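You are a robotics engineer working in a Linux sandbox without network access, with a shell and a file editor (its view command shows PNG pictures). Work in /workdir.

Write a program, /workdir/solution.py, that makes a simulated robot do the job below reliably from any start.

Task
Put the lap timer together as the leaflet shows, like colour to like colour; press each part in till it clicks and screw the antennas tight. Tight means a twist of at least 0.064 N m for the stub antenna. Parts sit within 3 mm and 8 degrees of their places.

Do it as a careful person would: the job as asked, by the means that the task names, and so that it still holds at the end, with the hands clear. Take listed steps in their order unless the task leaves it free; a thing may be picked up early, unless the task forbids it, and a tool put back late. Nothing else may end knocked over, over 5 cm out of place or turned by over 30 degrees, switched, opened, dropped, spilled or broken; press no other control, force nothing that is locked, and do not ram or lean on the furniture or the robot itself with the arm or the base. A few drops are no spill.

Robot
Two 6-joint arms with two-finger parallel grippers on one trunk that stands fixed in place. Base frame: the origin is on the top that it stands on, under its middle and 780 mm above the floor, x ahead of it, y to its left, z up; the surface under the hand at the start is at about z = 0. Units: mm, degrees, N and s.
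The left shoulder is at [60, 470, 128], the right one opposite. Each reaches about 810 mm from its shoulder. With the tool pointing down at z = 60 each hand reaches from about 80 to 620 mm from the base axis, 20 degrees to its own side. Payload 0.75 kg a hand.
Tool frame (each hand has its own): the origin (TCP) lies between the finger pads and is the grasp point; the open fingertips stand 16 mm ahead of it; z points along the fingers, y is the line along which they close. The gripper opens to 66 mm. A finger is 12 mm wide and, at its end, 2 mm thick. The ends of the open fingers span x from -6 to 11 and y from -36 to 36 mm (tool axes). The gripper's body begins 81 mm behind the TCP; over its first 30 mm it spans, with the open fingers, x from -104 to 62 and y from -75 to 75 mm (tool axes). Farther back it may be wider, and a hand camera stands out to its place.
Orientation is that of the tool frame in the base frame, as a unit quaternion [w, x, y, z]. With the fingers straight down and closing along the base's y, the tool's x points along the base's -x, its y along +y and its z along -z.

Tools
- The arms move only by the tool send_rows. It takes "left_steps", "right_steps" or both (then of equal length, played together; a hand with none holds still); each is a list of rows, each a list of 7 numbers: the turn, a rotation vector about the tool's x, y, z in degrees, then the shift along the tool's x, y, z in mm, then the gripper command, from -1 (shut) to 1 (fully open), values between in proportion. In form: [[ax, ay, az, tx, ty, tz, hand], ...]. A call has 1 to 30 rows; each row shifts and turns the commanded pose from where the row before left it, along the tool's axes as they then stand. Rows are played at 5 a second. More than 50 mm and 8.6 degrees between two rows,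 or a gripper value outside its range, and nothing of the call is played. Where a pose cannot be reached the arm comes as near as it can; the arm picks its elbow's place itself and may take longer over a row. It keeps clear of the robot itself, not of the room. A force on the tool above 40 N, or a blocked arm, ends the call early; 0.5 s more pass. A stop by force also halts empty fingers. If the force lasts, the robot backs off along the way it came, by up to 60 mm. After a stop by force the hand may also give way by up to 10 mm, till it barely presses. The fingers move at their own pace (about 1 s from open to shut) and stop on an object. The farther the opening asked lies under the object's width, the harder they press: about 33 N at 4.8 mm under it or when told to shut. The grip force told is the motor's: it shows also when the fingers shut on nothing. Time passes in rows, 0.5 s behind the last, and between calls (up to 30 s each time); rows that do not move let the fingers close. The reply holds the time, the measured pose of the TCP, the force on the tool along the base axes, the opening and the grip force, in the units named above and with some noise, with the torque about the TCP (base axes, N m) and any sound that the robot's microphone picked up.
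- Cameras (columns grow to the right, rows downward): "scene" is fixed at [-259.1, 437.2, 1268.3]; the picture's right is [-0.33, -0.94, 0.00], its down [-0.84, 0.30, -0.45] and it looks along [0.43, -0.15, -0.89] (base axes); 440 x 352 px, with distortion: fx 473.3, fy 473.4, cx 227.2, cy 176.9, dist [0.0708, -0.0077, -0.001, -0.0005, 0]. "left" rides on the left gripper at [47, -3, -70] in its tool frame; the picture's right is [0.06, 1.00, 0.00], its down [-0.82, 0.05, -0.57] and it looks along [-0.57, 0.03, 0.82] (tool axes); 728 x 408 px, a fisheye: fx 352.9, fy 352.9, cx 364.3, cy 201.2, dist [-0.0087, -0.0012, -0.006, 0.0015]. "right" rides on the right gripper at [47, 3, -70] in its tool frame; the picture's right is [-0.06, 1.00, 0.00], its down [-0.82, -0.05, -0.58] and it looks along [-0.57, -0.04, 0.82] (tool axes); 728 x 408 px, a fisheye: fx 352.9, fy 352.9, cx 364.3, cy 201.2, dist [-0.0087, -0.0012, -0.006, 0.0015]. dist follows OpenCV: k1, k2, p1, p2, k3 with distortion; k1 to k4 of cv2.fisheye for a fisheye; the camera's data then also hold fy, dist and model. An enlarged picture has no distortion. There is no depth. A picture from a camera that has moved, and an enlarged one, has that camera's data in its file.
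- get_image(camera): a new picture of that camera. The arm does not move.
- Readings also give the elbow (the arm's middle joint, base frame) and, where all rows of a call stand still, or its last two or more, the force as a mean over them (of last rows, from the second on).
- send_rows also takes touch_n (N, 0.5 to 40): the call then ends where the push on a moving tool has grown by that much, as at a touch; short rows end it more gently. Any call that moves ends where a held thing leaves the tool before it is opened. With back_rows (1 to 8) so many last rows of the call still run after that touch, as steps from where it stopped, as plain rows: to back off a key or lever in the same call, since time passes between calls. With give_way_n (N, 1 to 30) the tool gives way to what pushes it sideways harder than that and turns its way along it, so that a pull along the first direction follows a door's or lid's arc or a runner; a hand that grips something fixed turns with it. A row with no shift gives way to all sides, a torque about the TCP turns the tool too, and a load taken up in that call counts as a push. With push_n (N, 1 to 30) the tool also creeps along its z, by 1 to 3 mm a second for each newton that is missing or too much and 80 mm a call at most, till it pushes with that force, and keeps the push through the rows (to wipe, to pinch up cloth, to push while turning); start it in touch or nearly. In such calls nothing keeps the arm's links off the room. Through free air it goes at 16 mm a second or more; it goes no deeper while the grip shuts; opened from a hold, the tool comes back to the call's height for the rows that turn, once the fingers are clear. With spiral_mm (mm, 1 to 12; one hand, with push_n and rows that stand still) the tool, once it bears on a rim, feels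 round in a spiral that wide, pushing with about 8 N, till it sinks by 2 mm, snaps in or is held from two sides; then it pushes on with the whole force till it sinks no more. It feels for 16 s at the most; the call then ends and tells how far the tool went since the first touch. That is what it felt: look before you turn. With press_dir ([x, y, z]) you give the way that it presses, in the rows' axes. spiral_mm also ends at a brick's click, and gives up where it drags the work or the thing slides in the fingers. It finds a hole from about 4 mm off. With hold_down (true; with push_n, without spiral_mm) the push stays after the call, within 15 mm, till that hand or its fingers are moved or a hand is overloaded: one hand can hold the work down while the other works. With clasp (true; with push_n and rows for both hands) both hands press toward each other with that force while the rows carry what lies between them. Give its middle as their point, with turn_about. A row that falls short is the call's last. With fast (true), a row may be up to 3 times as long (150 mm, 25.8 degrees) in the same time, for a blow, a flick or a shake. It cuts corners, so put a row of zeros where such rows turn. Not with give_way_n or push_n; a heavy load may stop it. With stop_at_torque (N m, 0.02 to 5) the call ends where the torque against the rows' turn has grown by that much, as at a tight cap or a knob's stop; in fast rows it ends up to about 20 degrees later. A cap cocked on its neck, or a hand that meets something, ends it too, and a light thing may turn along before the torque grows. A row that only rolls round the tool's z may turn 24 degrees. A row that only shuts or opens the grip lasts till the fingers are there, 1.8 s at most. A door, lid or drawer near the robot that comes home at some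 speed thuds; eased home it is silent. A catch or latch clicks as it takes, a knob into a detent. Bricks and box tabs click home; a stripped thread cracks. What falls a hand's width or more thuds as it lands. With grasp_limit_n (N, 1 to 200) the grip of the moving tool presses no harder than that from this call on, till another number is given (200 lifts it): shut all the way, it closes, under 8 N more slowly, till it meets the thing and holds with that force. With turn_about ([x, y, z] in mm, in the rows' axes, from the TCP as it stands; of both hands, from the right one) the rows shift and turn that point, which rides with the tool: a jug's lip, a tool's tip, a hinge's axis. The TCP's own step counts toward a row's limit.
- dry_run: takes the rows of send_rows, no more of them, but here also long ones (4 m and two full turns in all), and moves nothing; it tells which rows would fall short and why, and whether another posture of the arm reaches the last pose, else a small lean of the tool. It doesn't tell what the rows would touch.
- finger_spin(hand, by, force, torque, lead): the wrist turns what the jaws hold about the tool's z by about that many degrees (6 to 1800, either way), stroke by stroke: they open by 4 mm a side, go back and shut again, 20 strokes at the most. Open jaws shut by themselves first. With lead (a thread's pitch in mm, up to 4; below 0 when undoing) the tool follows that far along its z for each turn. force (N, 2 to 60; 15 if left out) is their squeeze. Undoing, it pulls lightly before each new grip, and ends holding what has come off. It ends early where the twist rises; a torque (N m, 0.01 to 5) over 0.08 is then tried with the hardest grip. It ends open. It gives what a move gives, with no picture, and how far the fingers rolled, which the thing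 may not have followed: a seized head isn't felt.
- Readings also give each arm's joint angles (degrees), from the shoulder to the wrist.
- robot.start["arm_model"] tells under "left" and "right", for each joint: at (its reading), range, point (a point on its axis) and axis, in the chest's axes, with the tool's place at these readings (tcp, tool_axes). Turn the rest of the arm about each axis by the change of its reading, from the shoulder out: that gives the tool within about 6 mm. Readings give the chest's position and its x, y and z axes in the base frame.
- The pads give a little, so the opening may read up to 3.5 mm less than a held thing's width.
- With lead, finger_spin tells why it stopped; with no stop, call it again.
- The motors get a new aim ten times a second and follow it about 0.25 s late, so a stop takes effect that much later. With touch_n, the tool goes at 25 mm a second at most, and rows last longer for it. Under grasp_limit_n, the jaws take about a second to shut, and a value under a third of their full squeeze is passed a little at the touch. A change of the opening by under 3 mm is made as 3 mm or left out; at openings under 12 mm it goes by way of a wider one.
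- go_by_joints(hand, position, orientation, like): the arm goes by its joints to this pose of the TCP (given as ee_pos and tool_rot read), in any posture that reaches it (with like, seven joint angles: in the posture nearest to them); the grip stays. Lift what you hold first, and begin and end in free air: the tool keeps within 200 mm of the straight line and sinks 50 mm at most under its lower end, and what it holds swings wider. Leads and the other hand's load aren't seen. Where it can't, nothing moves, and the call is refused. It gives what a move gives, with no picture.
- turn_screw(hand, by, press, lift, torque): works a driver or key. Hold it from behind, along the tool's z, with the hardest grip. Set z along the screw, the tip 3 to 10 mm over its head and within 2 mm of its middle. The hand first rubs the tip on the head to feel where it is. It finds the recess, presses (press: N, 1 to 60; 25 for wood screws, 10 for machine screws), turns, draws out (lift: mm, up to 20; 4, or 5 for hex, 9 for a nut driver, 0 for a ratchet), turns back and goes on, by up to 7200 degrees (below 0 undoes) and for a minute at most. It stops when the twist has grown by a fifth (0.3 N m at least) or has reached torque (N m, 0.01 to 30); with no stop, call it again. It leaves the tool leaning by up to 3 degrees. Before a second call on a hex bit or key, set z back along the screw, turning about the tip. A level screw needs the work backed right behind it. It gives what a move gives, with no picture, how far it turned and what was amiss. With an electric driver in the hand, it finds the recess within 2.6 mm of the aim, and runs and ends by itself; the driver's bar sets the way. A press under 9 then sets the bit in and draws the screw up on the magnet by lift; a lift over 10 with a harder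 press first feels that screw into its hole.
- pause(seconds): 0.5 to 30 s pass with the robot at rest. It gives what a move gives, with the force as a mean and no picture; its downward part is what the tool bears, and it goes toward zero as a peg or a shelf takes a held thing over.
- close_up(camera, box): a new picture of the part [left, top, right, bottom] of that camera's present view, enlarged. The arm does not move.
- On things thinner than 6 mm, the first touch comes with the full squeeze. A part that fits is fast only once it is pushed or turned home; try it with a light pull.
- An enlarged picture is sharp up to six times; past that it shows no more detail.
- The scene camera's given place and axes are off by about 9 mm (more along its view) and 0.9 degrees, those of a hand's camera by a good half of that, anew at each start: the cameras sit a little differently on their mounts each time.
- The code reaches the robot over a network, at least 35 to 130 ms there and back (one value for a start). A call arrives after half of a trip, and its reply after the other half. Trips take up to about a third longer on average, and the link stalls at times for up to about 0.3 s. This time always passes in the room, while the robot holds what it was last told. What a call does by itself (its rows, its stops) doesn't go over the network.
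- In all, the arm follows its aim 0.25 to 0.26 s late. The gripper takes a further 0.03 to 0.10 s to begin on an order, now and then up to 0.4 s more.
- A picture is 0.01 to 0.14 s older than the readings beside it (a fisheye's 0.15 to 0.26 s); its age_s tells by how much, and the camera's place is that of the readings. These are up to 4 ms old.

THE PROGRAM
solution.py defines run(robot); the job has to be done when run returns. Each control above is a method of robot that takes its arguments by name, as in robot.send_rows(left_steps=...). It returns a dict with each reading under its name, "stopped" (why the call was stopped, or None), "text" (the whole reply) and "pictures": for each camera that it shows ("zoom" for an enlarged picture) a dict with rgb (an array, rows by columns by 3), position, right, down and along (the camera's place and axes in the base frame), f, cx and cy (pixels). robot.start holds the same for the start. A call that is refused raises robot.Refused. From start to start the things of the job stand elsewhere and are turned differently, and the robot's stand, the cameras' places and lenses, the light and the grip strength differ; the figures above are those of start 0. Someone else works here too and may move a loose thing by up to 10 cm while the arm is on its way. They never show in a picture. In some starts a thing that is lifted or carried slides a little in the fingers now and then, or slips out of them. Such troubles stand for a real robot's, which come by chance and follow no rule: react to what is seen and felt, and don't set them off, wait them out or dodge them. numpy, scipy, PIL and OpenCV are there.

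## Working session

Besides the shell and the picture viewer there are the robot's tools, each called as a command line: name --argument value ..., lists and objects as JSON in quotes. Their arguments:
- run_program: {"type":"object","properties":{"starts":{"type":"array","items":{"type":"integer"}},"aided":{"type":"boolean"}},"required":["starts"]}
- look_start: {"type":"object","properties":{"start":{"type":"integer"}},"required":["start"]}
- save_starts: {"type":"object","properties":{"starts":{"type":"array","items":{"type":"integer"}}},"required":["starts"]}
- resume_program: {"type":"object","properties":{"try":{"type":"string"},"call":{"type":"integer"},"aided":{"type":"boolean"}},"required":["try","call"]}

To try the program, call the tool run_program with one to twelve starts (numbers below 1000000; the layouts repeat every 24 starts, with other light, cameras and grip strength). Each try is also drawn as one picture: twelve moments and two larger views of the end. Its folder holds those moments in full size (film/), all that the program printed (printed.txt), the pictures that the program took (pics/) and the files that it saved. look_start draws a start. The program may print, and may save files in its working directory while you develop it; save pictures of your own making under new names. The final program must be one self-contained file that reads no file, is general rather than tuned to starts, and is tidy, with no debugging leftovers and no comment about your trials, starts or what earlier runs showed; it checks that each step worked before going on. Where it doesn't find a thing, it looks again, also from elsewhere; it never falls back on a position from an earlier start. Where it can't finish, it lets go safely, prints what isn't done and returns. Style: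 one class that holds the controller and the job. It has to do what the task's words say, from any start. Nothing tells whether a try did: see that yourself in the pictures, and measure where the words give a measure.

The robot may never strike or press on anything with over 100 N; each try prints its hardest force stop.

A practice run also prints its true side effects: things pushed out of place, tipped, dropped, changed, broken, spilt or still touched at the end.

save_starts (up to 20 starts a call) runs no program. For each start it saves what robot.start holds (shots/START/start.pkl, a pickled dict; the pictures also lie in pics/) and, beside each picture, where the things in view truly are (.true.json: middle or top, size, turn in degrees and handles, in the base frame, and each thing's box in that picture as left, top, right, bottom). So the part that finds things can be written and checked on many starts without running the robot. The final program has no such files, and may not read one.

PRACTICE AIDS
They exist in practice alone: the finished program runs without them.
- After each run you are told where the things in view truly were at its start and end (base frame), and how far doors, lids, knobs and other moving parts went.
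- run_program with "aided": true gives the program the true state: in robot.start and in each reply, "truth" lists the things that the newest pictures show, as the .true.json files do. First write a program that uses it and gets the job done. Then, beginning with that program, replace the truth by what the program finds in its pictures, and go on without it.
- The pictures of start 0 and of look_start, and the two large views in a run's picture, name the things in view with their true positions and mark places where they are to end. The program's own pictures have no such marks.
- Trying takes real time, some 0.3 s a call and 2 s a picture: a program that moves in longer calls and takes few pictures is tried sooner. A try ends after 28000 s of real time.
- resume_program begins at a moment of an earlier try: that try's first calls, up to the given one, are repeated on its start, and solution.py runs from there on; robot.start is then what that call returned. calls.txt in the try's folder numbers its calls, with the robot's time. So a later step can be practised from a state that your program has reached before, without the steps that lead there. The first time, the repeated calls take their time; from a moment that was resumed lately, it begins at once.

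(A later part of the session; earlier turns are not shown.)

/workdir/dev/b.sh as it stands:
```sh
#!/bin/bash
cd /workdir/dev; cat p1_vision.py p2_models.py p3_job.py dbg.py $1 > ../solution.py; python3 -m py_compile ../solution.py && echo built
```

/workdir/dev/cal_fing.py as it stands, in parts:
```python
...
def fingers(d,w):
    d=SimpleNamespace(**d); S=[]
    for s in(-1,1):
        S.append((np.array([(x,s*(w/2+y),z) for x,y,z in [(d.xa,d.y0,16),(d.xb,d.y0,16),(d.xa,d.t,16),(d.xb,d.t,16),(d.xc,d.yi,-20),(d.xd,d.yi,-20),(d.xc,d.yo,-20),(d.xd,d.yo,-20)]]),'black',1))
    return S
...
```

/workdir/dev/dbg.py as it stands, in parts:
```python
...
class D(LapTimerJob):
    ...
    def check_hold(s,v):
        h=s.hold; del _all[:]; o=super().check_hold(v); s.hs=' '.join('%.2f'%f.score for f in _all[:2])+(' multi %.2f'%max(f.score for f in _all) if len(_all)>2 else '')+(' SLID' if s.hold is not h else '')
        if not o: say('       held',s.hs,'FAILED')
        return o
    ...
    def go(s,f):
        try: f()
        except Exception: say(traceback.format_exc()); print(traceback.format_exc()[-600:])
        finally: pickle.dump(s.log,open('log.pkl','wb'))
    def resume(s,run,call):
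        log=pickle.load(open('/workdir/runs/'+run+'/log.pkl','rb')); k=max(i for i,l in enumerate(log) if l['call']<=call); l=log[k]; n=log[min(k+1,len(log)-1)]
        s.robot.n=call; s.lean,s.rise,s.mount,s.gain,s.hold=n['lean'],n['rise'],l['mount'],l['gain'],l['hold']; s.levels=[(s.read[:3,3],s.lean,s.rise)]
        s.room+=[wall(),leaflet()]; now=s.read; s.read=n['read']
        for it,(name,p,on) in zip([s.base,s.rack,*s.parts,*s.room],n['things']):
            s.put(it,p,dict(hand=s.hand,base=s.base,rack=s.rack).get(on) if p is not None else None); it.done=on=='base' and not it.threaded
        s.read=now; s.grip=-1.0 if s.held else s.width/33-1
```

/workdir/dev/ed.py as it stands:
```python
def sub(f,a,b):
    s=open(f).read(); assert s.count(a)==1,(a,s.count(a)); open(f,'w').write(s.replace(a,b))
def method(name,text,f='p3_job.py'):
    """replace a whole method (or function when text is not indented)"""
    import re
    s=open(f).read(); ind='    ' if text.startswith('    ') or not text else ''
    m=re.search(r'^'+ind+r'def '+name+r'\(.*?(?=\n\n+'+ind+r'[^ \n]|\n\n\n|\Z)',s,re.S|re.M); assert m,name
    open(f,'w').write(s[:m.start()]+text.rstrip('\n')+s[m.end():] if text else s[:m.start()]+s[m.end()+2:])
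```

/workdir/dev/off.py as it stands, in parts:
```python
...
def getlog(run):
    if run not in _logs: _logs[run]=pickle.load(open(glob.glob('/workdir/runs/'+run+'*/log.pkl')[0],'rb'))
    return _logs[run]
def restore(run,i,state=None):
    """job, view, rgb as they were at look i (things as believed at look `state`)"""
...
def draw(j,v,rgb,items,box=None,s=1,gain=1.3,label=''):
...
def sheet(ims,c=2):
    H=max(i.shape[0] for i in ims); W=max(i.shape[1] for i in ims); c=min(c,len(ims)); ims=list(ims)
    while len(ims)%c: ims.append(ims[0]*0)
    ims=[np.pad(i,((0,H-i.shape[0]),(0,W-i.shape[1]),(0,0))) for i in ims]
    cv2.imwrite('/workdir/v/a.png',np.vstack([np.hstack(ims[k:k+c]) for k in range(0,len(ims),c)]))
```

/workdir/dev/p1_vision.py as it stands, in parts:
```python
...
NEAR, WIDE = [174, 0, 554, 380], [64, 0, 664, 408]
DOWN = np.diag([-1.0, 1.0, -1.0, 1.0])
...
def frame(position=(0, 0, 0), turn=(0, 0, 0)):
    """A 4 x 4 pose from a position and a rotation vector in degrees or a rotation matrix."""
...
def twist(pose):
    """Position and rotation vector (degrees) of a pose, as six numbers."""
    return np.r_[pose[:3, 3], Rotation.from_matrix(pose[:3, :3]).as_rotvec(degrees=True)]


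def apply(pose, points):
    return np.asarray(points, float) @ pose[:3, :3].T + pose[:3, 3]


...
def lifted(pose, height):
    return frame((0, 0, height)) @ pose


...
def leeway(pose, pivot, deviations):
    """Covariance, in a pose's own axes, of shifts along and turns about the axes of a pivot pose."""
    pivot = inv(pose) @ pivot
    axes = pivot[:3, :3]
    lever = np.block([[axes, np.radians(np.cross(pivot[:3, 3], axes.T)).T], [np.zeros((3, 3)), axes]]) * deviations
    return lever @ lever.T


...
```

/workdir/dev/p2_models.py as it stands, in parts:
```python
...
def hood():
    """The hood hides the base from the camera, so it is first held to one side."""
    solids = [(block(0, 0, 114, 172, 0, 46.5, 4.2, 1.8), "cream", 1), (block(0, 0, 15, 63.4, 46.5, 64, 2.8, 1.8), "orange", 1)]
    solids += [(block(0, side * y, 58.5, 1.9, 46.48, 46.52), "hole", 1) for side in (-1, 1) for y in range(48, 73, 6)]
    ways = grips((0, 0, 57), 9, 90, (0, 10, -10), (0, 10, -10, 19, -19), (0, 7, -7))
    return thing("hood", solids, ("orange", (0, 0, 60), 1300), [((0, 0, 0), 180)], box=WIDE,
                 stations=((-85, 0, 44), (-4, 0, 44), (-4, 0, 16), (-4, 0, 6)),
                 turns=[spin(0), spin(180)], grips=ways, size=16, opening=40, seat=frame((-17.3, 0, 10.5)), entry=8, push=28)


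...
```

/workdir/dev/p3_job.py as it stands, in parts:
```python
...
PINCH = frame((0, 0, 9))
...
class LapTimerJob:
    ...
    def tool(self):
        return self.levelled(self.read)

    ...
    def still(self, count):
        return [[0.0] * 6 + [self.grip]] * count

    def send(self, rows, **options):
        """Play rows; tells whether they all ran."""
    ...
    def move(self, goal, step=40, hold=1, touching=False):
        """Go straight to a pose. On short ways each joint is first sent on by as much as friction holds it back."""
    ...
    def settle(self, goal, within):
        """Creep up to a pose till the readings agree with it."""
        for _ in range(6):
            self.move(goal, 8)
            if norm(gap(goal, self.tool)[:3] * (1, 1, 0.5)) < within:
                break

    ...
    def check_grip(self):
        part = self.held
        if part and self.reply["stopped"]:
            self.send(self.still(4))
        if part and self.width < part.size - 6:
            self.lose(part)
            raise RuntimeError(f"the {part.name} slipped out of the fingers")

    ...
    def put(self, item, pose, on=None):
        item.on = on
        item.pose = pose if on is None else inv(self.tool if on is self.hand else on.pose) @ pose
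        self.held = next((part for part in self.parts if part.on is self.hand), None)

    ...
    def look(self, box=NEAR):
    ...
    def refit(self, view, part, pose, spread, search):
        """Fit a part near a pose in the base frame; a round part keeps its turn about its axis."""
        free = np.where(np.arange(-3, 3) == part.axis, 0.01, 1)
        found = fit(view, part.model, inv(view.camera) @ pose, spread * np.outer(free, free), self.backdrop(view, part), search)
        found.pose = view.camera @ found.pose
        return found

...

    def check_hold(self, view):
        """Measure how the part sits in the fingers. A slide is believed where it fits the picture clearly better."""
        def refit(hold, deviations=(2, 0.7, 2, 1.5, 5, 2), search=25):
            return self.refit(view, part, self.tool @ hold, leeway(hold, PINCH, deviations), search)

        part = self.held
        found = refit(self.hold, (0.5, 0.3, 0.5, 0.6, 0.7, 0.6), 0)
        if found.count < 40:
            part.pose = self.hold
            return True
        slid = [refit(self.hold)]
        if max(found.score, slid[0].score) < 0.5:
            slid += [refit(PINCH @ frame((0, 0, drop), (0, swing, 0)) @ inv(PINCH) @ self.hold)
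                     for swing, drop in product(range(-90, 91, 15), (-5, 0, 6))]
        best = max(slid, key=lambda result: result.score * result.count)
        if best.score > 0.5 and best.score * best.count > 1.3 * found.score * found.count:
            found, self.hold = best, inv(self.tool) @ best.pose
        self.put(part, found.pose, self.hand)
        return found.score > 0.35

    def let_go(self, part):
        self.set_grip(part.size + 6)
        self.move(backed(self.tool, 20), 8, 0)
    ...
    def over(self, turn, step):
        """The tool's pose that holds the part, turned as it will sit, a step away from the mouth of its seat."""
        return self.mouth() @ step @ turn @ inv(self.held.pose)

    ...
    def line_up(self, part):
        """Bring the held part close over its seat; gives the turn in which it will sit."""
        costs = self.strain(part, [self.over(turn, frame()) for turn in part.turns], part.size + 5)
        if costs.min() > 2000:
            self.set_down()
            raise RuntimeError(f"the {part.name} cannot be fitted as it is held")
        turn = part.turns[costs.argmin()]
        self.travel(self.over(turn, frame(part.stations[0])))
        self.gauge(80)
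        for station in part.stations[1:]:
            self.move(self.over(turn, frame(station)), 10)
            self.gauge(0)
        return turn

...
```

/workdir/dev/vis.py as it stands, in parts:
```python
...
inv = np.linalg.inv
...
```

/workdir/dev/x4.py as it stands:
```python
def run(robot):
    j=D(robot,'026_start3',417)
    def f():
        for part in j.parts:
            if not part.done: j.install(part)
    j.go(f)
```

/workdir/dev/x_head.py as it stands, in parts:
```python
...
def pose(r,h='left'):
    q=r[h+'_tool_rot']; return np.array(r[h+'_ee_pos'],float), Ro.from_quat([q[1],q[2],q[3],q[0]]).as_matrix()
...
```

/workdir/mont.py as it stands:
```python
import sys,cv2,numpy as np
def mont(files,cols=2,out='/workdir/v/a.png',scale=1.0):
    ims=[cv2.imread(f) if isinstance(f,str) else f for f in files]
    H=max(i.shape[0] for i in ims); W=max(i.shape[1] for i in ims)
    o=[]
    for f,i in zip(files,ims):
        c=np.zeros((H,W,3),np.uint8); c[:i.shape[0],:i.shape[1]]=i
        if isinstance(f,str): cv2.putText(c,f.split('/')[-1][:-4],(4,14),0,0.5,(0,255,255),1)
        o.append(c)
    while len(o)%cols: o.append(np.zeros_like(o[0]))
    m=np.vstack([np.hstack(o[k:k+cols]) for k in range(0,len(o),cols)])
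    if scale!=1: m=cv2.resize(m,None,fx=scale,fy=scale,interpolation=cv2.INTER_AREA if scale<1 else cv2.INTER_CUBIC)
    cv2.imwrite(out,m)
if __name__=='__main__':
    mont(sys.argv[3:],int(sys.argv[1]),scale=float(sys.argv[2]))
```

resume_program --try "026_start3" --call 417

```text
start 3: the program ran to its end; ended at 513 s after 4 calls; force stops 0; side effects: none; picture: runs/027_start3/film.png
truly, at the start (base frame, mm): red receiver card middle [193.0, 42.0, 24.0], turned -90.0 degrees; yellow receiver card middle [193.0, 134.0, 24.0], turned -90.0 degrees; green receiver card middle [193.0, -4.0, 24.0], turned -90.0 degrees; blue receiver card middle [193.0, 88.0, 24.0], turned -90.0 degrees; processor card middle [238.0, 107.0, 24.0], turned -90.0 degrees; round beeper middle [173.0, 225.0, 11.0], turned -142.0 degrees; purple cell middle [436.0, 25.0, 9.0], turned 46.0 degrees; purple cell middle [149.0, 311.0, 9.0], turned -76.0 degrees; timer hood middle [327.0, 485.0, 32.0], turned -167.0 degrees; stub antenna middle [353.0, 134.0, 39.0], turned -90.0 degrees; stub antenna middle [353.0, 88.0, 39.0], turned -90.0 degrees; stub antenna middle [353.0, 42.0, 39.0], turned -90.0 degrees; stub antenna middle [353.0, -4.0, 39.0], turned -90.0 degrees; timer parts rack middle [272.0, 65.0, 10.0], turned -90.0 degrees; timer base middle [297.0, 290.0, 18.0], turned -90.0 degrees; flight battery middle [367.0, -250.0, 19.0], turned -90.0 degrees
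truly, at the end (base frame, mm): red receiver card middle [318.0, 348.0, 31.0], turned -91.0 degrees; yellow receiver card middle [318.0, 310.0, 32.0], turned -90.0 degrees; green receiver card middle [317.0, 273.0, 32.0], turned -90.0 degrees; blue receiver card middle [318.0, 234.0, 32.0], turned -91.0 degrees; processor card middle [286.0, 318.0, 33.0], turned -90.0 degrees; round beeper middle [285.0, 240.0, 23.0], turned -124.0 degrees; purple cell middle [248.0, 331.0, 23.0], turned -91.0 degrees; purple cell middle [248.0, 253.0, 23.0], turned -90.0 degrees; timer hood middle [230.0, 394.0, 47.0], turned 49.0 degrees; stub antenna middle [353.0, 135.0, 39.0], turned -90.0 degrees; stub antenna middle [353.0, 89.0, 39.0], turned -90.0 degrees; stub antenna middle [353.0, 43.0, 39.0], turned -90.0 degrees; stub antenna middle [352.0, -3.0, 39.0], turned -90.0 degrees; timer base middle [300.0, 291.0, 18.0], turned -91.0 degrees; spare motor middle [312.0, -453.0, 20.0], turned -35.0 degrees; spare motor middle [305.0, -497.0, 20.0], turned -110.0 degrees
_time.time(); o=super().travel(g,*a,**k); s.state('travelled %.0fs'%(_time.time()-t)); return o
                      ~~~~~~~~~~~~~~^^^^^^^^^^
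  File "solution.py", line 703, in travel
    self.move(goal, hold=2)
    ~~~~~~~~~^^^^^^^^^^^^^^
  File "solution.py", line 1231, in move
    return super().move(g,*a,**k)
           ~~~~~~~~~~~~^^^^^^^^^^
  File "solution.py", line 578, in move
    self.check_grip()
    ~~~~~~~~~~~~~~~^^
  File "solution.py", line 604, in check_grip
    raise RuntimeError(f"the {part.name} slipped out of the fingers")
RuntimeError: the hood slipped out of the fingers
```

```bash
cd /workdir/dev; grep -v "^  File\|^    [a-z~]*\^\|~~" ../runs/027_start3/dbg.txt | cut -c1-220 | head; tail -6 ../runs/027_start3/calls.txt; tail -8 ../runs/026_start3/calls.txt; ls ../runs/027_start3 ../runs/027_start3/film
```

```text
===== hood #417 p0
   travelled 3s #418 t 505.2 tool [196.6 292.9 124.5  -0.    0.1 -90.4] F [1.96, -2.62, 0.51] T [0.23, 0.11, 0.0] w 15.2 elb 513.1
    p0 base 0.78 223 [300.4 292.3  -0.8] lean [-0.4 -1. ] rise -0.8 
       held 0.19 0.19 multi 0.28 FAILED
SET DOWN
   ! call 420 ['stopped in row 9: the held thing left the tool']
TROUBLE the hood slipped out of the fingers
Traceback (most recent call last):
416 502.4 s send_rows
417 503.8 s send_rows
418 505.2 s send_rows
419 505.2 s close_up
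420 511.4 s send_rows
421 512.7 s send_rows
415 499.0 s send_rows
416 502.4 s send_rows
417 503.8 s send_rows
418 503.8 s close_up
419 506.9 s send_rows
420 507.0 s close_up
421 508.9 s send_rows
422 509.0 s close_up
../runs/027_start3:
calls.txt
dbg.txt
film
film.png
log.pkl
pics
printed.txt
solution.py
start.pkl

../runs/027_start3/film:
00_479s.png
01_479s.png
02_479s.png
03_504s.png
04_504s.png
05_504s.png
06_504s.png
07_504s.png
08_504s.png
09_513s.png
10_513s.png
11_513s.png
```

View /workdir/runs/027_start3/film.png

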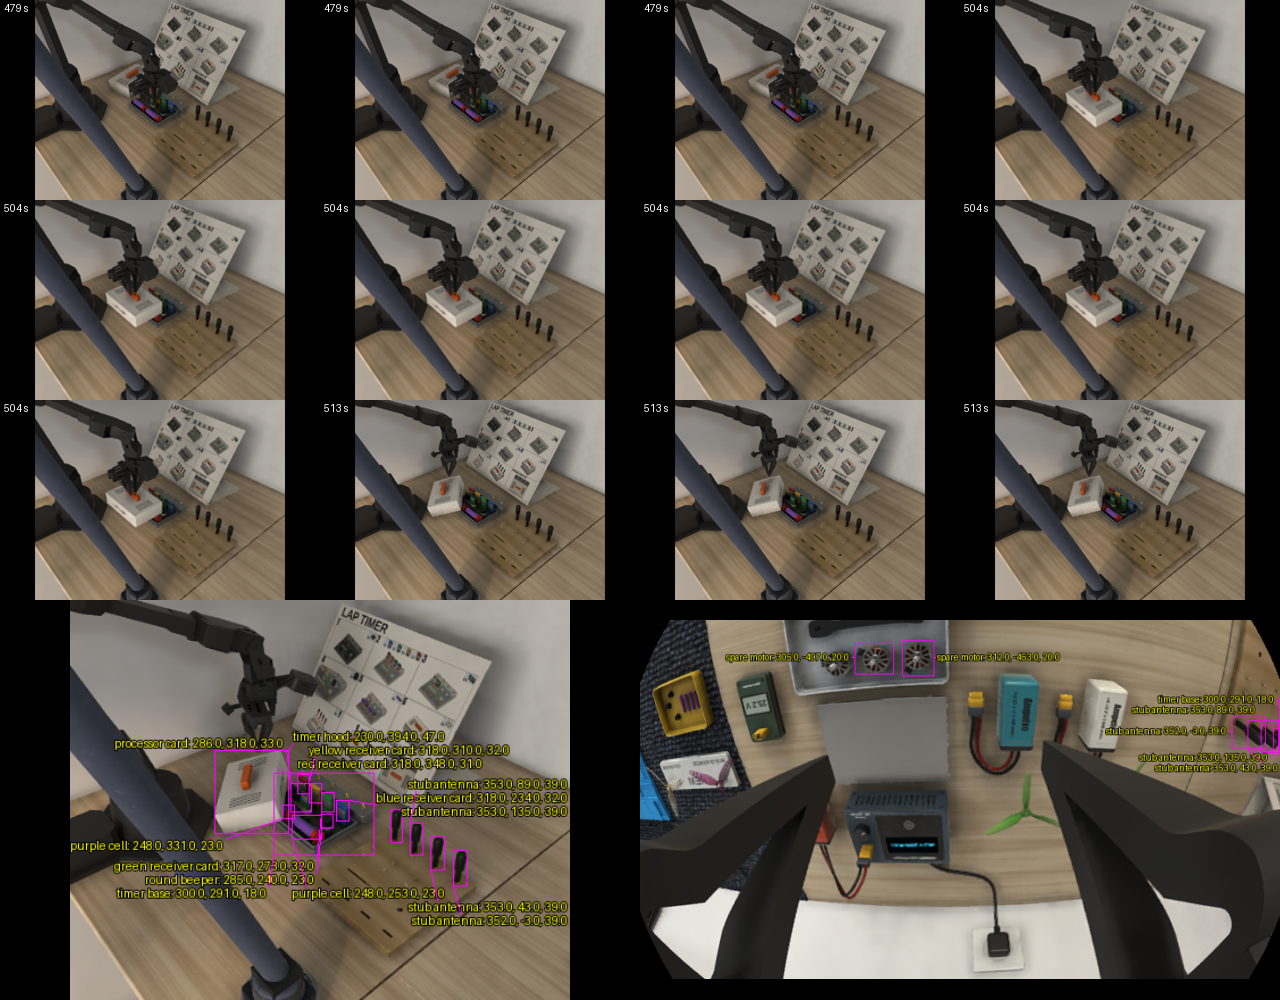

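```bash
cd /workdir/dev; cat > /tmp/e.py <<'EOF'
import sys; sys.path.insert(0,'/workdir/dev')
from ed import *
f='p3_job.py'; m='p2_models.py'
sub(f,'''        self.put(part, found.pose, self.hand)
        return found.score > 0.35
''','''        if found.score > 0.35:
            self.put(part, found.pose, self.hand)
        return found.score > 0.35
''')
sub('dbg.py',"l['gain'],l['hold']","l['gain'],n['hold']")
EOF
python3 /tmp/e.py;  ./b.sh x4.py
```

```text
built
```

resume_program --try "026_start3" --call 417

```text
start 3: the program ran to its end; ended at 524 s after 14 calls; force stops 1, the hardest at 40 N; side effects: lt hood is still touched; picture: runs/028_start3/film.png
truly, at the start (base frame, mm): red receiver card middle [193.0, 42.0, 24.0], turned -90.0 degrees; yellow receiver card middle [193.0, 134.0, 24.0], turned -90.0 degrees; green receiver card middle [193.0, -4.0, 24.0], turned -90.0 degrees; blue receiver card middle [193.0, 88.0, 24.0], turned -90.0 degrees; processor card middle [238.0, 107.0, 24.0], turned -90.0 degrees; round beeper middle [173.0, 225.0, 11.0], turned -142.0 degrees; purple cell middle [436.0, 25.0, 9.0], turned 46.0 degrees; purple cell middle [149.0, 311.0, 9.0], turned -76.0 degrees; timer hood middle [327.0, 485.0, 32.0], turned -167.0 degrees; stub antenna middle [353.0, 134.0, 39.0], turned -90.0 degrees; stub antenna middle [353.0, 88.0, 39.0], turned -90.0 degrees; stub antenna middle [353.0, 42.0, 39.0], turned -90.0 degrees; stub antenna middle [353.0, -4.0, 39.0], turned -90.0 degrees; timer parts rack middle [272.0, 65.0, 10.0], turned -90.0 degrees; timer base middle [297.0, 290.0, 18.0], turned -90.0 degrees; flight battery middle [367.0, -250.0, 19.0], turned -90.0 degrees
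truly, at the end (base frame, mm): red receiver card middle [318.0, 345.0, 31.0], turned -88.0 degrees; yellow receiver card middle [319.0, 307.0, 32.0], turned -88.0 degrees; green receiver card middle [321.0, 270.0, 32.0], turned -88.0 degrees; blue receiver card middle [338.0, 233.0, 28.0], turned -80.0 degrees; timer hood middle [282.0, 288.0, 58.0], turned 88.0 degrees; stub antenna middle [353.0, 135.0, 39.0], turned -90.0 degrees; stub antenna middle [353.0, 89.0, 39.0], turned -90.0 degrees; stub antenna middle [353.0, 43.0, 39.0], turned -90.0 degrees; stub antenna middle [352.0, -3.0, 39.0], turned -90.0 degrees; timer base middle [302.0, 287.0, 18.0], turned -88.0 degrees; timer parts rack middle [271.0, 66.0, 10.0], turned -90.0 degrees; spare motor middle [312.0, -453.0, 20.0], turned -35.0 degrees; spare motor middle [305.0, -497.0, 20.0], turned -110.0 degrees; flight battery middle [367.0, -350.0, 19.0], turned -90.0 degrees; teal battery's plug middle [367.0, -392.0, 5.0], turned -90.0 degrees; spare parts tray middle [277.0, -505.0, 9.0], turned -90.0 degrees
(part) if part.threaded else self.press_in(part)
                                                 ~~~~~~~~~~~~~^^^^^^
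  File "solution.py", line 1074, in press_in
    self.enter(part, turn)
    ~~~~~~~~~~^^^^^^^^^^^^
  File "solution.py", line 1045, in enter
    self.move(pose, 1.5, touching=True)
    ~~~~~~~~~^^^^^^^^^^^^^^^^^^^^^^^^^^
  File "solution.py", line 1232, in move
    return super().move(g,*a,**k)
           ~~~~~~~~~~~~^^^^^^^^^^
  File "solution.py", line 580, in move
    raise RuntimeError(f"the arm was stopped: {self.reply['stopped']}")
RuntimeError: the arm was stopped: None
```

```bash
cd /workdir/dev; grep -v "^  File\|^    [a-z~]*\^\|~~" ../runs/028_start3/dbg.txt | cut -c1-220 | head -20;  python3 -c "
from off import *
log=getlog('028_start3'); n=len(log)
ims=[]
for i,st in ((0,1),(1,2),(2,3),(3,3)):
    j,v,rgb=restore('028_start3',i,st); j.put(j.hood,log[i]['things'][10][1] if i else j.tool@j.hold,j.hand); ims.append(draw(j,v,rgb,[j.base,j.hood],box=(0,0,728,480),s=0.85,gain=1,label='p%d'%i))
sheet(ims,2)"
```

```text
===== hood #417 p0
   travelled 3s #418 t 505.2 tool [196.6 292.9 124.5  -0.    0.1 -90.4] F [1.96, -2.62, 0.51] T [0.23, 0.11, 0.0] w 15.2 elb 513.1
    p0 base 0.77 223 [300.4 292.3  -0.8] lean [-0.4 -1. ] rise -0.9 
       held 0.73 0.74 [  1.8  -0.  -66.6  -2.7  -3.1  90.1] miss [-85.3  -2.4  39.7]
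    p1 base 0.00 0 [300.4 292.3  -0.8] lean [-0.4 -1. ] rise -0.9 
       held 0.72 0.73 [  1.8  -0.3 -66.6  -2.9  -2.8  90.1] miss [-13.   -0.5  42. ]
    p2 base 0.40 45 [300.4 292.3  -0.8] lean [-0.4 -1. ] rise -0.9 
       held 0.20 0.20 multi 0.91 SLID [ 11.1   0.6 -69.8  -8.8 -10.   88.6] miss [ -4.7 -10.   14.8]
   ! call 424 ['heard: pop']
    p3 base 0.37 35 [300.4 292.3  -0.8] lean [-0.4 -1. ] rise -0.9 
       held 0.87 0.91 [ 15.    2.3 -68.7 -10.7 -14.1  90. ] miss [ 6.9 -5.3  9.9]
      peck from [ 0.3 -0.5  1.7] #429
   ! call 430 ['stopped in row 6: the force on the tool passed its limit at 40 N (the readings are from after the stop)']
TROUBLE the arm was stopped: None
Traceback (most recent call last):
```

View /workdir/v/a.png

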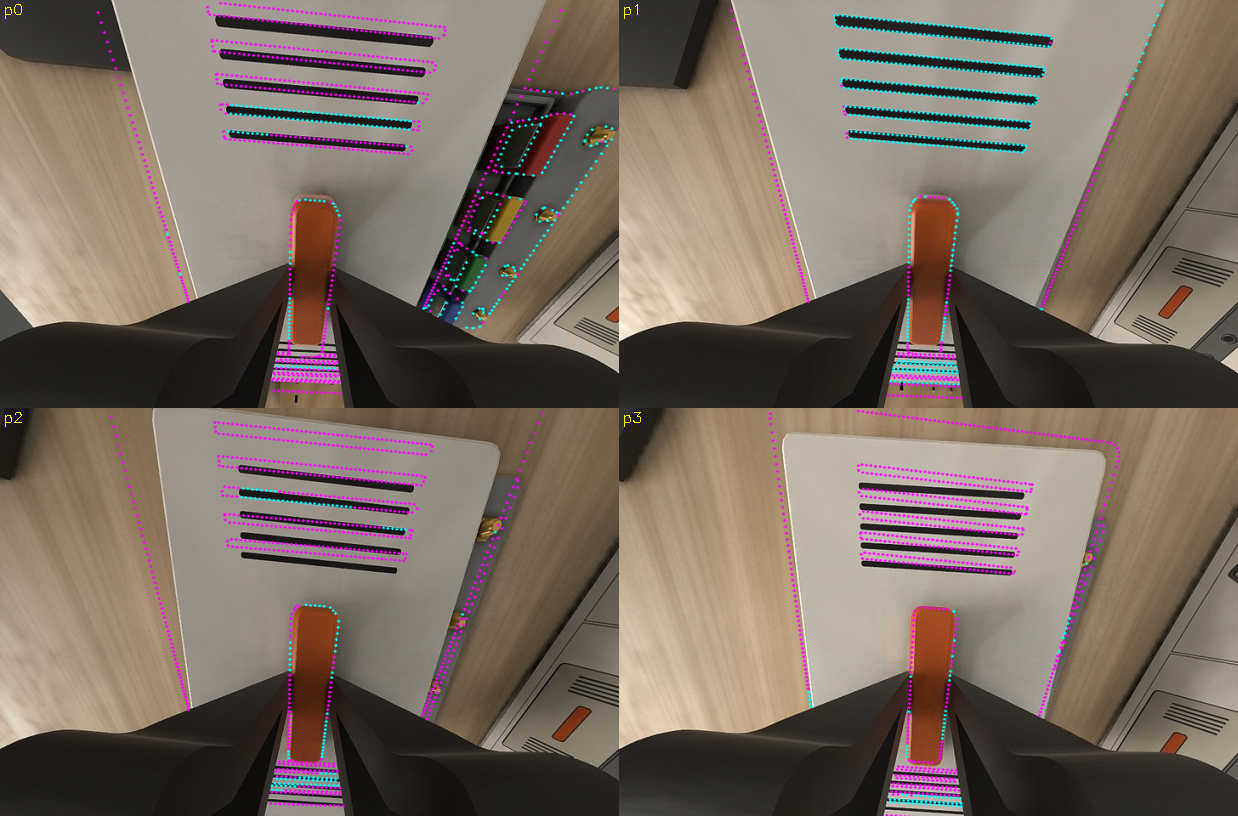

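```bash
cd /workdir/dev; cat > t11.py <<'EOF'
from off import *
for run,i in (('026_start3',5),('026_start3',6),('026_start3',7),('028_start3',0),('028_start3',1)):
    j,v,rgb=restore(run,i); h=j.hood; j.put(h,j.tool@j.hold,j.hand); out=[]
    for swing in range(-9,10,3):
        hold=PINCH@frame((0,0,0),(0,swing,0))@inv(PINCH)@j.hold
        f=j.refit(v,h,j.tool@hold,leeway(hold,PINCH,(2,0.7,2,1.5,5,2)),25)
        out.append((round(f.score,2),f.count,twist(inv(PINCH)@inv(j.tool)@f.pose@inv(j.hold)@PINCH).round(1).tolist()))
    print(run,i,[o[0] for o in out],max(out))
EOF
python3 t11.py | sed 's/np.float64//g'
```

```text
026_start3 5 [(0.62), (0.62), (0.84), (0.81), (0.86), (0.65), (0.62)] ((0.86), 802, [0.7, -0.2, 3.0, -0.2, -0.4, -0.2])
026_start3 6 [(0.6), (0.6), (0.8), (0.79), (0.87), (0.69), (0.7)] ((0.87), 802, [0.7, -0.2, 3.0, -0.3, -0.4, -0.2])
026_start3 7 [(0.62), (0.62), (0.87), (0.79), (0.88), (0.69), (0.7)] ((0.88), 802, [0.7, -0.2, 3.0, -0.3, -0.4, -0.2])
028_start3 0 [(0.53), (0.74), (0.74), (0.74), (0.78), (0.65), (0.36)] ((0.78), 758, [6.5, -0.2, 7.1, -0.2, 0.0, -0.2])
028_start3 1 [(0.53), (0.73), (0.73), (0.73), (0.77), (0.66), (0.5)] ((0.77), 720, [6.5, -0.2, 7.1, -0.2, 0.0, -0.0])
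```

```bash
cd /workdir/dev; cat > x5.py <<'EOF'
def run(robot):
    j=D(robot,'026_start3',417)
    def f():
        h=j.hood; first=j.hold
        def see(t):
            v=j.look(WIDE); out=[]
            for drop in (0,3,6,9,12):
                hold=frame((0,0,drop))@first
                f=j.refit(v,h,j.tool@hold,leeway(hold,PINCH,(1,0.7,2,1.5,3,2)),0)
                out.append((round(float(f.score),2),twist(inv(PINCH)@inv(j.tool)@f.pose@inv(first)@PINCH).round(1).tolist()))
            print(t,j.reply['time'],max(out),j.width,j.reply['left_gripper_force'])
        see('start')
        for k in range(2): j.send(j.still(10)); see('still')
        for d in (20,-4,4,-4,4,20,-20): j.move(lifted(j.tool,d),hold=2); see(d)
        for d in (40,-40,40,-40): j.move(frame((d,0,0))@j.tool,hold=2); see('x')
    j.go(f)
EOF
./b.sh x5.py
```

```text
built
```

resume_program --try "026_start3" --call 417

```text
start 3: the program ran to its end; ended at 532 s after 27 calls; force stops 0; side effects: lt hood is still touched; picture: runs/029_start3/film.png
truly, at the start (base frame, mm): red receiver card middle [193.0, 42.0, 24.0], turned -90.0 degrees; yellow receiver card middle [193.0, 134.0, 24.0], turned -90.0 degrees; green receiver card middle [193.0, -4.0, 24.0], turned -90.0 degrees; blue receiver card middle [193.0, 88.0, 24.0], turned -90.0 degrees; processor card middle [238.0, 107.0, 24.0], turned -90.0 degrees; round beeper middle [173.0, 225.0, 11.0], turned -142.0 degrees; purple cell middle [436.0, 25.0, 9.0], turned 46.0 degrees; purple cell middle [149.0, 311.0, 9.0], turned -76.0 degrees; timer hood middle [327.0, 485.0, 32.0], turned -167.0 degrees; stub antenna middle [353.0, 134.0, 39.0], turned -90.0 degrees; stub antenna middle [353.0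, 88.0, 39.0], turned -90.0 degrees; stub antenna middle [353.0, 42.0, 39.0], turned -90.0 degrees; stub antenna middle [353.0, -4.0, 39.0], turned -90.0 degrees; timer parts rack middle [272.0, 65.0, 10.0], turned -90.0 degrees; timer base middle [297.0, 290.0, 18.0], turned -90.0 degrees; flight battery middle [367.0, -250.0, 19.0], turned -90.0 degrees
truly, at the end (base frame, mm): red receiver card middle [315.0, 347.0, 31.0], turned -90.0 degrees; yellow receiver card middle [315.0, 309.0, 32.0], turned -90.0 degrees; green receiver card middle [314.0, 272.0, 32.0], turned -90.0 degrees; blue receiver card middle [315.0, 233.0, 32.0], turned -90.0 degrees; round beeper middle [283.0, 239.0, 23.0], turned -123.0 degrees; purple cell middle [245.0, 251.0, 23.0], turned -90.0 degrees; timer hood middle [188.0, 294.0, 103.0], turned 90.0 degrees; stub antenna middle [353.0, 135.0, 39.0], turned -90.0 degrees; stub antenna middle [353.0, 89.0, 39.0], turned -90.0 degrees; stub antenna middle [353.0, 43.0, 39.0], turned -90.0 degrees; stub antenna middle [352.0, -3.0, 39.0], turned -90.0 degrees; timer base middle [297.0, 290.0, 18.0], turned -90.0 degrees; spare motor middle [312.0, -453.0, 20.0], turned -35.0 degrees; spare motor middle [305.0, -497.0, 20.0], turned -110.0 degrees; flight battery middle [367.0, -350.0, 19.0], turned -90.0 degrees; teal battery's plug middle [367.0, -392.0, 5.0], turned -90.0 degrees
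start 503.8 (0.86, [0.6, -0.2, 7.3, -0.2, -0.1, -0.2]) 15.2 32.8
still 507.0 (0.86, [0.6, -0.1, 7.3, -0.2, -0.1, -0.2]) 15.2 33.4
still 510.2 (0.86, [0.6, -0.1, 7.3, -0.2, -0.1, -0.2]) 15.2 32.9
20 512.2 (0.88, [0.7, -0.2, 7.6, 0.1, -0.3, -0.2]) 15.2 32.7
-4 514.2 (0.87, [0.7, -0.1, 7.4, -0.1, -0.1, -0.2]) 15.2 33.1
4 516.2 (0.85, [0.7, -0.3, 7.5, 0.1, -0.2, -0.2]) 15.2 33.0
-4 518.1 (0.88, [0.6, -0.1, 7.3, -0.2, -0.1, -0.2]) 15.2 33.6
4 520.1 (0.85, [0.7, -0.3, 7.5, 0.0, -0.2, -0.2]) 15.2 33.8
20 522.0 (0.86, [0.6, -0.1, 7.3, -0.2, -0.1, -0.2]) 15.2 33.2
-20 524.0 (0.86, [0.7, -0.3, 7.5, 0.1, -0.3, -0.2]) 15.2 33.1
x 525.9 (0.87, [0.6, -0.1, 7.3, -0.2, -0.0, -0.2]) 15.2 33.7
x 527.8 (0.87, [0.6, -0.1, 7.3, -0.1, -0.1, -0.2]) 15.2 32.9
x 529.6 (0.87, [0.6, -0.1, 7.3, -0.2, -0.0, -0.2]) 15.2 32.8
x 531.5 (0.86, [0.6, -0.1, 7.3, -0.1, -0.1, -0.2]) 15.2 33.4
```

```bash
cd /workdir/dev; cat > t11.py <<'EOF'
from off import *
for run,i in (('025_start3',9),('026_start3',5),('027_start3',0),('028_start3',0)):
    j,v,rgb=restore(run,i); h=j.hood; first=j.hold if run[:3]!='027' else first; out=[]
    for drop in (-3,0,3,6,9,12):
        hold=frame((0,0,drop))@first
        f=j.refit(v,h,j.tool@hold,leeway(hold,PINCH,(1,0.7,2,1.5,3,2)),0)
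        out.append((round(float(f.score),2),twist(inv(PINCH)@inv(j.tool)@f.pose@inv(first)@PINCH).round(1).tolist()))
    print(run,i,max(out),twist(DOWN@first))
EOF
python3 t11.py; sed -n 410,418p ../runs/026_start3/calls.txt | tr '\n' ';'; echo; sed -n 410,418p ../runs/029_start3/calls.txt | tr '\n' ';'
```

```text
025_start3 9 (0.89, [0.9, -0.2, 0.1, -0.2, -0.3, -0.2]) [ -0.3  -0.  -65.8  -0.1  -0.1  90. ]
026_start3 5 (0.86, [0.7, -0.2, 3.0, -0.2, -0.4, -0.2]) [ -0.8  -0.  -64.9   0.1   0.1  90. ]
027_start3 0 (0.87, [0.6, -0.2, 7.3, -0.2, -0.1, -0.2]) [ -0.8  -0.  -64.9   0.1   0.1  90. ]
028_start3 0 (0.87, [0.6, -0.1, 7.3, -0.2, -0.1, -0.2]) [ -0.8  -0.  -64.9   0.1   0.1  90. ]
410 493.2 s send_rows;411 494.4 s send_rows;412 494.5 s close_up;413 496.1 s send_rows;414 497.7 s send_rows;415 499.0 s send_rows;416 502.4 s send_rows;417 503.8 s send_rows;418 503.8 s close_up;
410 493.2 s send_rows;411 494.4 s send_rows;412 494.5 s close_up;413 496.1 s send_rows;414 497.7 s send_rows;415 499.0 s send_rows;416 502.4 s send_rows;417 503.8 s send_rows;418 503.9 s close_up;
```

```bash
cd /workdir/dev; cat > /tmp/e.py <<'EOF'
import sys; sys.path.insert(0,'/workdir/dev')
from ed import *
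f='p3_job.py'; m='p2_models.py'
method('check_hold','''    def check_hold(self, view):
        """Measure how the part sits in the fingers. A slide is believed where it fits the picture clearly better."""
        def refit(drop, swing, search, deviations=(2, 0.7, 2, 1.5, 5, 2)):
            hold = PINCH @ frame((0, 0, drop), (0, swing, 0)) @ inv(PINCH) @ self.hold
            return self.refit(view, part, self.tool @ hold, leeway(hold, PINCH, deviations), search)

        part = self.held
        found = refit(0, 0, 0, (0.5, 0.3, 0.5, 0.6, 0.7, 0.6))
        if found.count < 40:
            part.pose = self.hold
            return True
        slid = [refit(0, 0, 25)] + [refit(drop, swing, 0) for drop, swing in product((-3, 0, 3, 6, 9), (-4, 0, 4))]
        if max(result.score for result in [found, *slid]) < 0.55:
            slid += [refit(drop, swing, 25) for drop, swing in product((-6, 0, 7), range(-90, 91, 12))]
        best = max(slid, key=lambda result: result.score * result.count)
        far = norm(apply(inv(self.tool) @ best.pose @ inv(self.hold), PINCH[:3, 3]) - PINCH[:3, 3]) > 2.2
        if best.score > 0.5 and best.score * best.count > (1.06 if far else 1.25) * found.score * found.count:
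            found, self.hold = best, inv(self.tool) @ best.pose
        if found.score > 0.35:
            self.put(part, found.pose, self.hand)
        return found.score > 0.35
''')
sub(f,'''        self.check_grip()
        if not ran:
            raise RuntimeError(f"the arm was stopped: {self.reply['stopped']}")
''','''        self.check_grip()
        if not ran:
            raise RuntimeError("the arm met something on its way")
''')
sub(f,"            self.move(self.over(turn, frame(station)), 10)\n","            self.settle(self.over(turn, frame(station)), 2)\n")
sub(m,"((-85, 0, 44), (-4, 0, 44), (-4, 0, 16), (-4, 0, 6))","((-85, 0, 50), (-2, 0, 48), (-2, 0, 20), (-2, 0, 7))")
sub('dbg.py',"""' '.join('%.2f'%f.score for f in _all[:2])+(' multi %.2f'%max(f.score for f in _all) if len(_all)>2 else '')+(' SLID' if s.hold is not h else '')""",
"""'%.2f %.2f/%d'%(_all[0].score,max(f.score for f in _all),len(_all))+(' SLID'+str(twist(inv(PINCH)@s.hold@inv(h)@PINCH)) if s.hold is not h else '')""")
EOF
python3 /tmp/e.py; cat > t12.py <<'EOF'
from off import *
for run in ('023_start3','023_start22'):
  log=getlog(run); n=0
  for i,l in enumerate(log):
    if l['hold'] is None or not any(t[2]=='hand' for t in l['things']): continue
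    j,v,rgb=restore(run,i); h=j.hold; t=time.time(); ok=j.check_hold(v); n+=1
    if j.hold is not h or not ok: print(run,i,j.held.name,ok,twist(inv(PINCH)@j.hold@inv(h)@PINCH),'%.1fs'%(time.time()-t))
  print(n)
EOF
time python3 t12.py
```

```text
023_start3 9 red card True [-0.2 -0.3 -2.1 -0.3  0.5 -0.4] 1.1s
023_start3 10 red card True [ 0.1 -0.5 -2.5 -0.8  0.3 -0.6] 1.1s
023_start3 18 yellow card True [-0.  -0.3  2.7 -0.9  0.7 -0.6] 1.1s
023_start3 19 yellow card True [ 0.1 -0.3  2.4 -1.   0.9 -0.7] 1.1s
023_start3 22 yellow card True [ 0.  -0.3  2.5 -0.8  0.7 -1. ] 1.1s
023_start3 23 yellow card True [ 0.4 -0.4  2.  -1.1  2.6 -0.8] 1.1s
023_start3 24 yellow card True [ 0.5 -0.4  2.  -1.1  2.6 -0.8] 1.1s
023_start3 58 blue card True [ 0.3 -0.5 -0.6 -1.4  2.8 -0.2] 1.1s
023_start3 77 beeper True [-0.  -0.   2.3 -0.1 -3.4 -0. ] 0.2s
023_start3 78 beeper True [-0.2 -0.1  2.2 -0.  -2.6 -0. ] 0.5s
023_start3 79 beeper True [ 0.3 -0.1  1.7 -0.3 -4.8 -0. ] 0.5s
023_start3 81 beeper True [ 1.  -0.2 -2.4  0.1 -1.1  0. ] 0.5s
023_start3 106 cell True [ 0.8 -0.  -2.  -0.   5.3 -0.3] 0.9s
023_start3 108 cell True [-0.2 -0.2 -8.8 -0.  -7.4  0.4] 1.0s
74
023_start22 24 yellow card True [-0.4 -0.4  2.8 -0.8  0.3 -0.9] 1.2s
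023_start22 25 yellow card True [-0.3 -0.4  2.9 -0.9  0.1 -0.7] 1.2s
023_start22 26 yellow card True [-0.2 -0.3  2.5 -0.8  0.5 -1.1] 1.2s
023_start22 27 yellow card True [-0.2 -0.3  2.4 -0.9  0.6 -1. ] 1.2s
023_start22 28 yellow card True [-0.1 -0.4  2.4 -0.9  0.6 -1. ] 1.2s
023_start22 29 yellow card True [-0.1 -0.4  2.3 -0.9  0.6 -1. ] 1.2s
023_start22 31 yellow card True [-0.1 -0.4  2.5 -0.9  0.6 -0.8] 1.2s
023_start22 32 yellow card True [ 0.  -0.4  2.3 -1.1  0.7 -0.8] 1.2s
023_start22 33 yellow card True [-0.1 -0.4  2.5 -0.9  0.8 -0.7] 1.2s
023_start22 35 yellow card True [-0.3 -0.3  3.1 -0.7  1.1 -0.7] 1.1s
023_start22 86 beeper True [-1.4  0.1  4.8 -0.3  7.  -0.1] 0.2s
42
real	2m10.744s
user	4m19.325s
sys	0m0.232s
```

```bash
cd /workdir/dev; cat > t11.py <<'EOF'
from off import *
ims=[]
for run,i in (('023_start3',19),('023_start22',25),('023_start3',10)):
    j,v,rgb=restore(run,i); p=j.held; h=j.hold
    f=j.refit(v,p,j.tool@h,leeway(h,PINCH,(0.5, 0.3, 0.5, 0.6, 0.7, 0.6)),0); j.put(p,f.pose,j.hand)
    ims.append(draw(j,v,rgb,[p],box=(270,170,200,260),s=2,label='tight %.2f %d'%(f.score,f.count)))
    j.check_hold(v); f=j.refit(v,p,j.tool@j.hold,leeway(h,PINCH,(0.5, 0.3, 0.5, 0.6, 0.7, 0.6)),0)
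    ims.append(draw(j,v,rgb,[p],box=(270,170,200,260),s=2,label='slid %.2f %d'%(f.score,f.count)))
sheet(ims[0::2]+ims[1::2],3)
EOF
python3 t11.py
```

```text
(no output)
```

View /workdir/v/a.png

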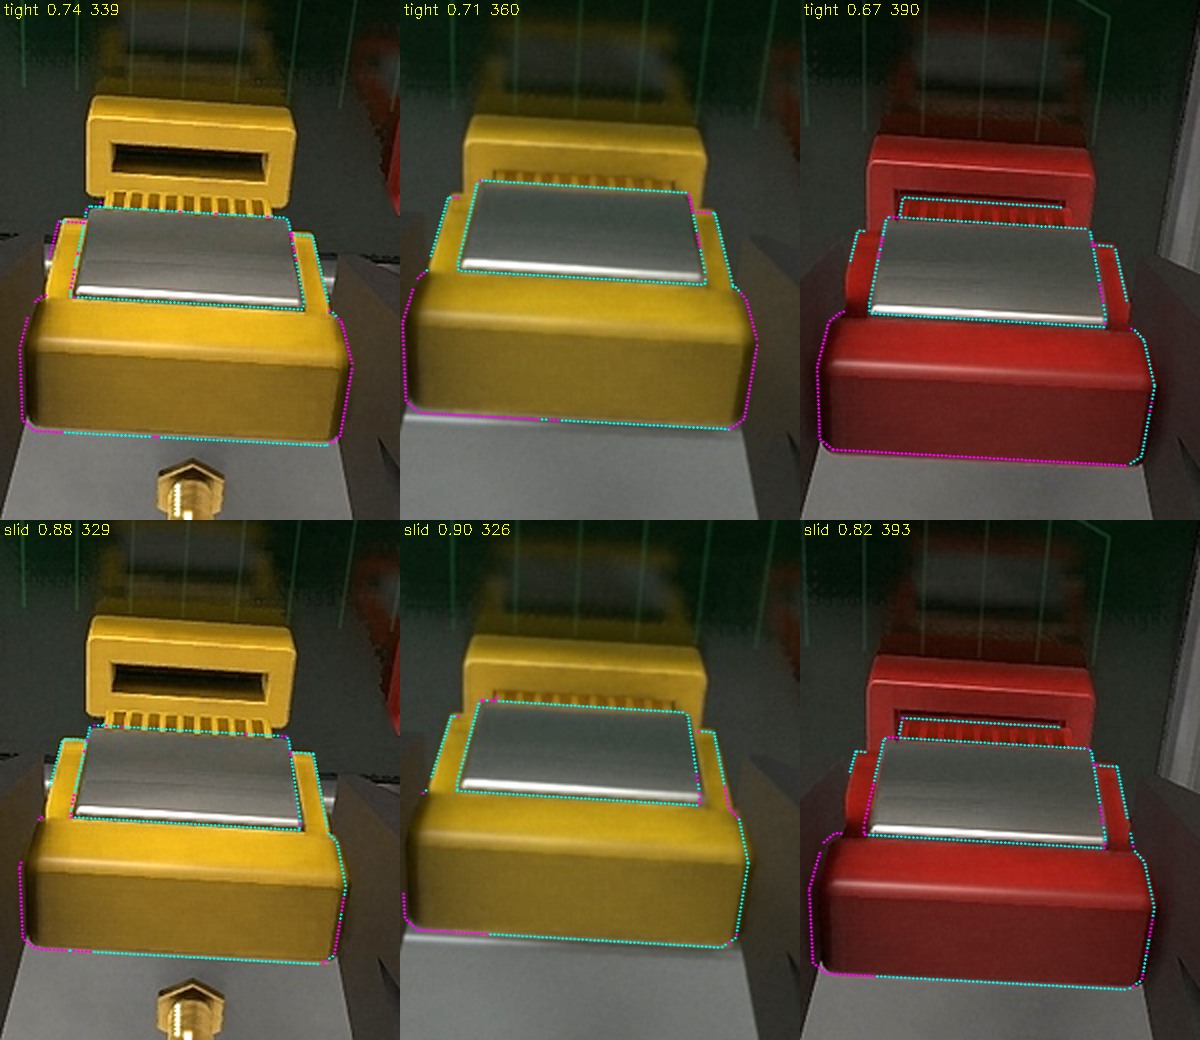

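```bash
cd /workdir/runs; for r in 023_start3 023_start22; do awk '/=====/{n=$2} /sight/{s=$0} / grip #/{g=$0} /held/{h=$0} /peck from/{pk=1} pk&&/held/{m=$0; sub(/.*miss/,"",m); ms=ms m; pk=0} /pushed/{p=$0; sub(/.*tool/,"",p); sub(/F.*/,"",p); sub(/miss.*/,"",h); sub(/.*sight/,"",s); sub(/.*tool/,"",g); sub(/F.*/,"",g); print n, "sight",s,"grip",g; print "     ",h,"pushed",p, ms; ms=""}' $r/dbg.txt | tr -s ' ' | head -12; done
```

```text
red sight 0.97 360 [-78.8 -23. 4.8 0.2 -0.2 -0.5] grip [195.9 44.5 45.6 0.2 -0.3 -1. ] 
 held 0.81 0.83 [ -0.9 -0.1 -40.9 0.1 0.5 0.1] pushed [315.7 348.6 52.2 -0.4 -1.8 -0.9] [ 0. 0.2 -2.1]
yellow sight 0.94 358 [-78.9 68.9 4.7 -0.1 0.3 -0.1] grip [195.4 136.7 46.3 0. 0.5 -0.9] 
 held 0.64 0.86 SLID [ -2.1 0.3 -43.9 1.1 2.3 0.8] pushed [316.8 310.4 56.4 -0.3 -1. -0.9] [-0.4 -0.1 -1.3] [-0.5 -0.2 -1.2] [ 0.2 -0.1 -1.6] [-0.3 0.2 -2. ]
green sight 0.89 313 [-78.1 -69.5 4.8 0.1 -0.2 -0.1] grip [198.1 -0.7 46.1 0.6 11.4 -1. ] 
 held 0.90 0.89 [ 5.7 -0. -42.3 0. -11.8 0.2] pushed [317.5 272.8 52.2 -0.3 10.3 -0.9] [ 0.4 0.1 -2.9]
blue sight 0.96 361 [-78.8 22.9 5.2 -0.2 -0.4 0.2] grip [195. 91.7 46.4 0. -0.1 -0.7] 
 held 0.66 0.83 [ -1. 0.1 -40.7 0.3 0.8 0. ] pushed [317.4 235. 53. -1.4 -1.8 -0.8] [ 0.1 -0. -1.6] [ 0.2 -0.1 -1.2] [ 2.4 -0.4 0.6] [ 2.8 -2.8 0.8] [ 0.2 -0.1 -1.4] [ 0.7 -0.2 -0.9] [ 0.8 -0.1 -2.5]
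processor sight 0.74 568 [-32.2 41.9 5.5 -0.2 -0.2 -0.1] grip [242.6 110.4 45.7 -0. 0.1 -1.3] 
 held 0.71 0.76 [ -1.4 -0.1 -40.2 -0.2 1.2 0.2] pushed [284.1 318.5 52. -0.5 -1.1 -0.9] [ 0.4 -1.9 -0.1] [ 0. -0. -2.1]
beeper sight 0.95 233 [175.8 228.3 -0.3 -0.9 -0.5 -13.1] grip [174.7 227. 24.8 0.2 -0.4 -68.1] 
 held 0.97 0.97 [ 0.1 -0. -26.9 -0.7 -1.5 60.1] pushed [284.5 240.8 38.2 0.1 0.2 -45.8] [ 0.2 0.2 -2.7]
red sight 0.82 388 [-78.8 -23. 5. 0.2 -0.2 -0.1] grip [256.4 63.4 47.8 0.3 -0.2 -0.3] 
 held 0.70 0.79 [ 0.7 0.1 -41.5 0.3 -1.1 -0. ] pushed [362.1 344.8 53.9 -0.6 -1.4 2.8] [ 2. -0.1 1.1] [-0.7 0. -2.7]
yellow sight 0.94 376 [-79.2 68.9 5.1 -0.1 0.5 0.1] grip [260.9 153.9 49.1 0.2 0.2 0. ] 
 held 0.73 0.82 [ -1.1 -0. -45. 0. -0. 0.2] pushed [363.7 306.2 57.7 -0.4 -1.1 2.7] [-0.5 -0.2 -0.8] [-0.4 -0.1 -1.4] [-0.2 -0.1 0. ] [-0.5 -0.1 -0.6] [-0.4 -0.1 -0.6] [-0.3 -0.2 -0.5] [-0.1 -0.1 -1. ] [-0.4 -0.1 -1.6] [-0.3 -0.1 -2.6]
green sight 0.78 390 [-81.5 -69.4 5. -0.5 -0.1 -0.2] grip [253.5 17.5 45.8 -0. -0.2 -0.6] 
 held 0.77 0.77 [ 0.2 -0.1 -40.5 0.1 -0.3 0.1] pushed [362.4 268.7 52.6 -0.7 -0.4 2.7] [ 2.3 -1.1 0.2] [-0.2 -0.1 -1.2] [-0.2 -0. -0.8] [ 0.5 -0.9 1. ] [ 1.6 -1.5 0.4] [-0.1 -0.1 -1.5] [-0.2 -0. -2.1]
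blue sight 0.94 390 [-79. 22.9 5.2 -0.2 -0. 0.2] grip [259. 111.8 46.7 -0. 0.1 -0.1] 
 held 0.82 0.83 [ -0.8 -0.4 -41. -0.1 -0.1 0.3] pushed [362.5 230.6 52.9 -0.2 -1. 2.1] [-0.1 0.2 -2.2]
processor sight 0.73 618 [-32.1 42. 5.4 -0.3 -0.3 -0.2] grip [308.8 127.2 46.3 0.1 -0.3 -0.3] 
 held 0.71 0.72 [ -1.8 -0.1 -40.2 -0.2 0.5 -0.1] pushed [330.6 313.9 52.2 -0.2 -1.7 3.2] [ 0. -0. -1.8]
```

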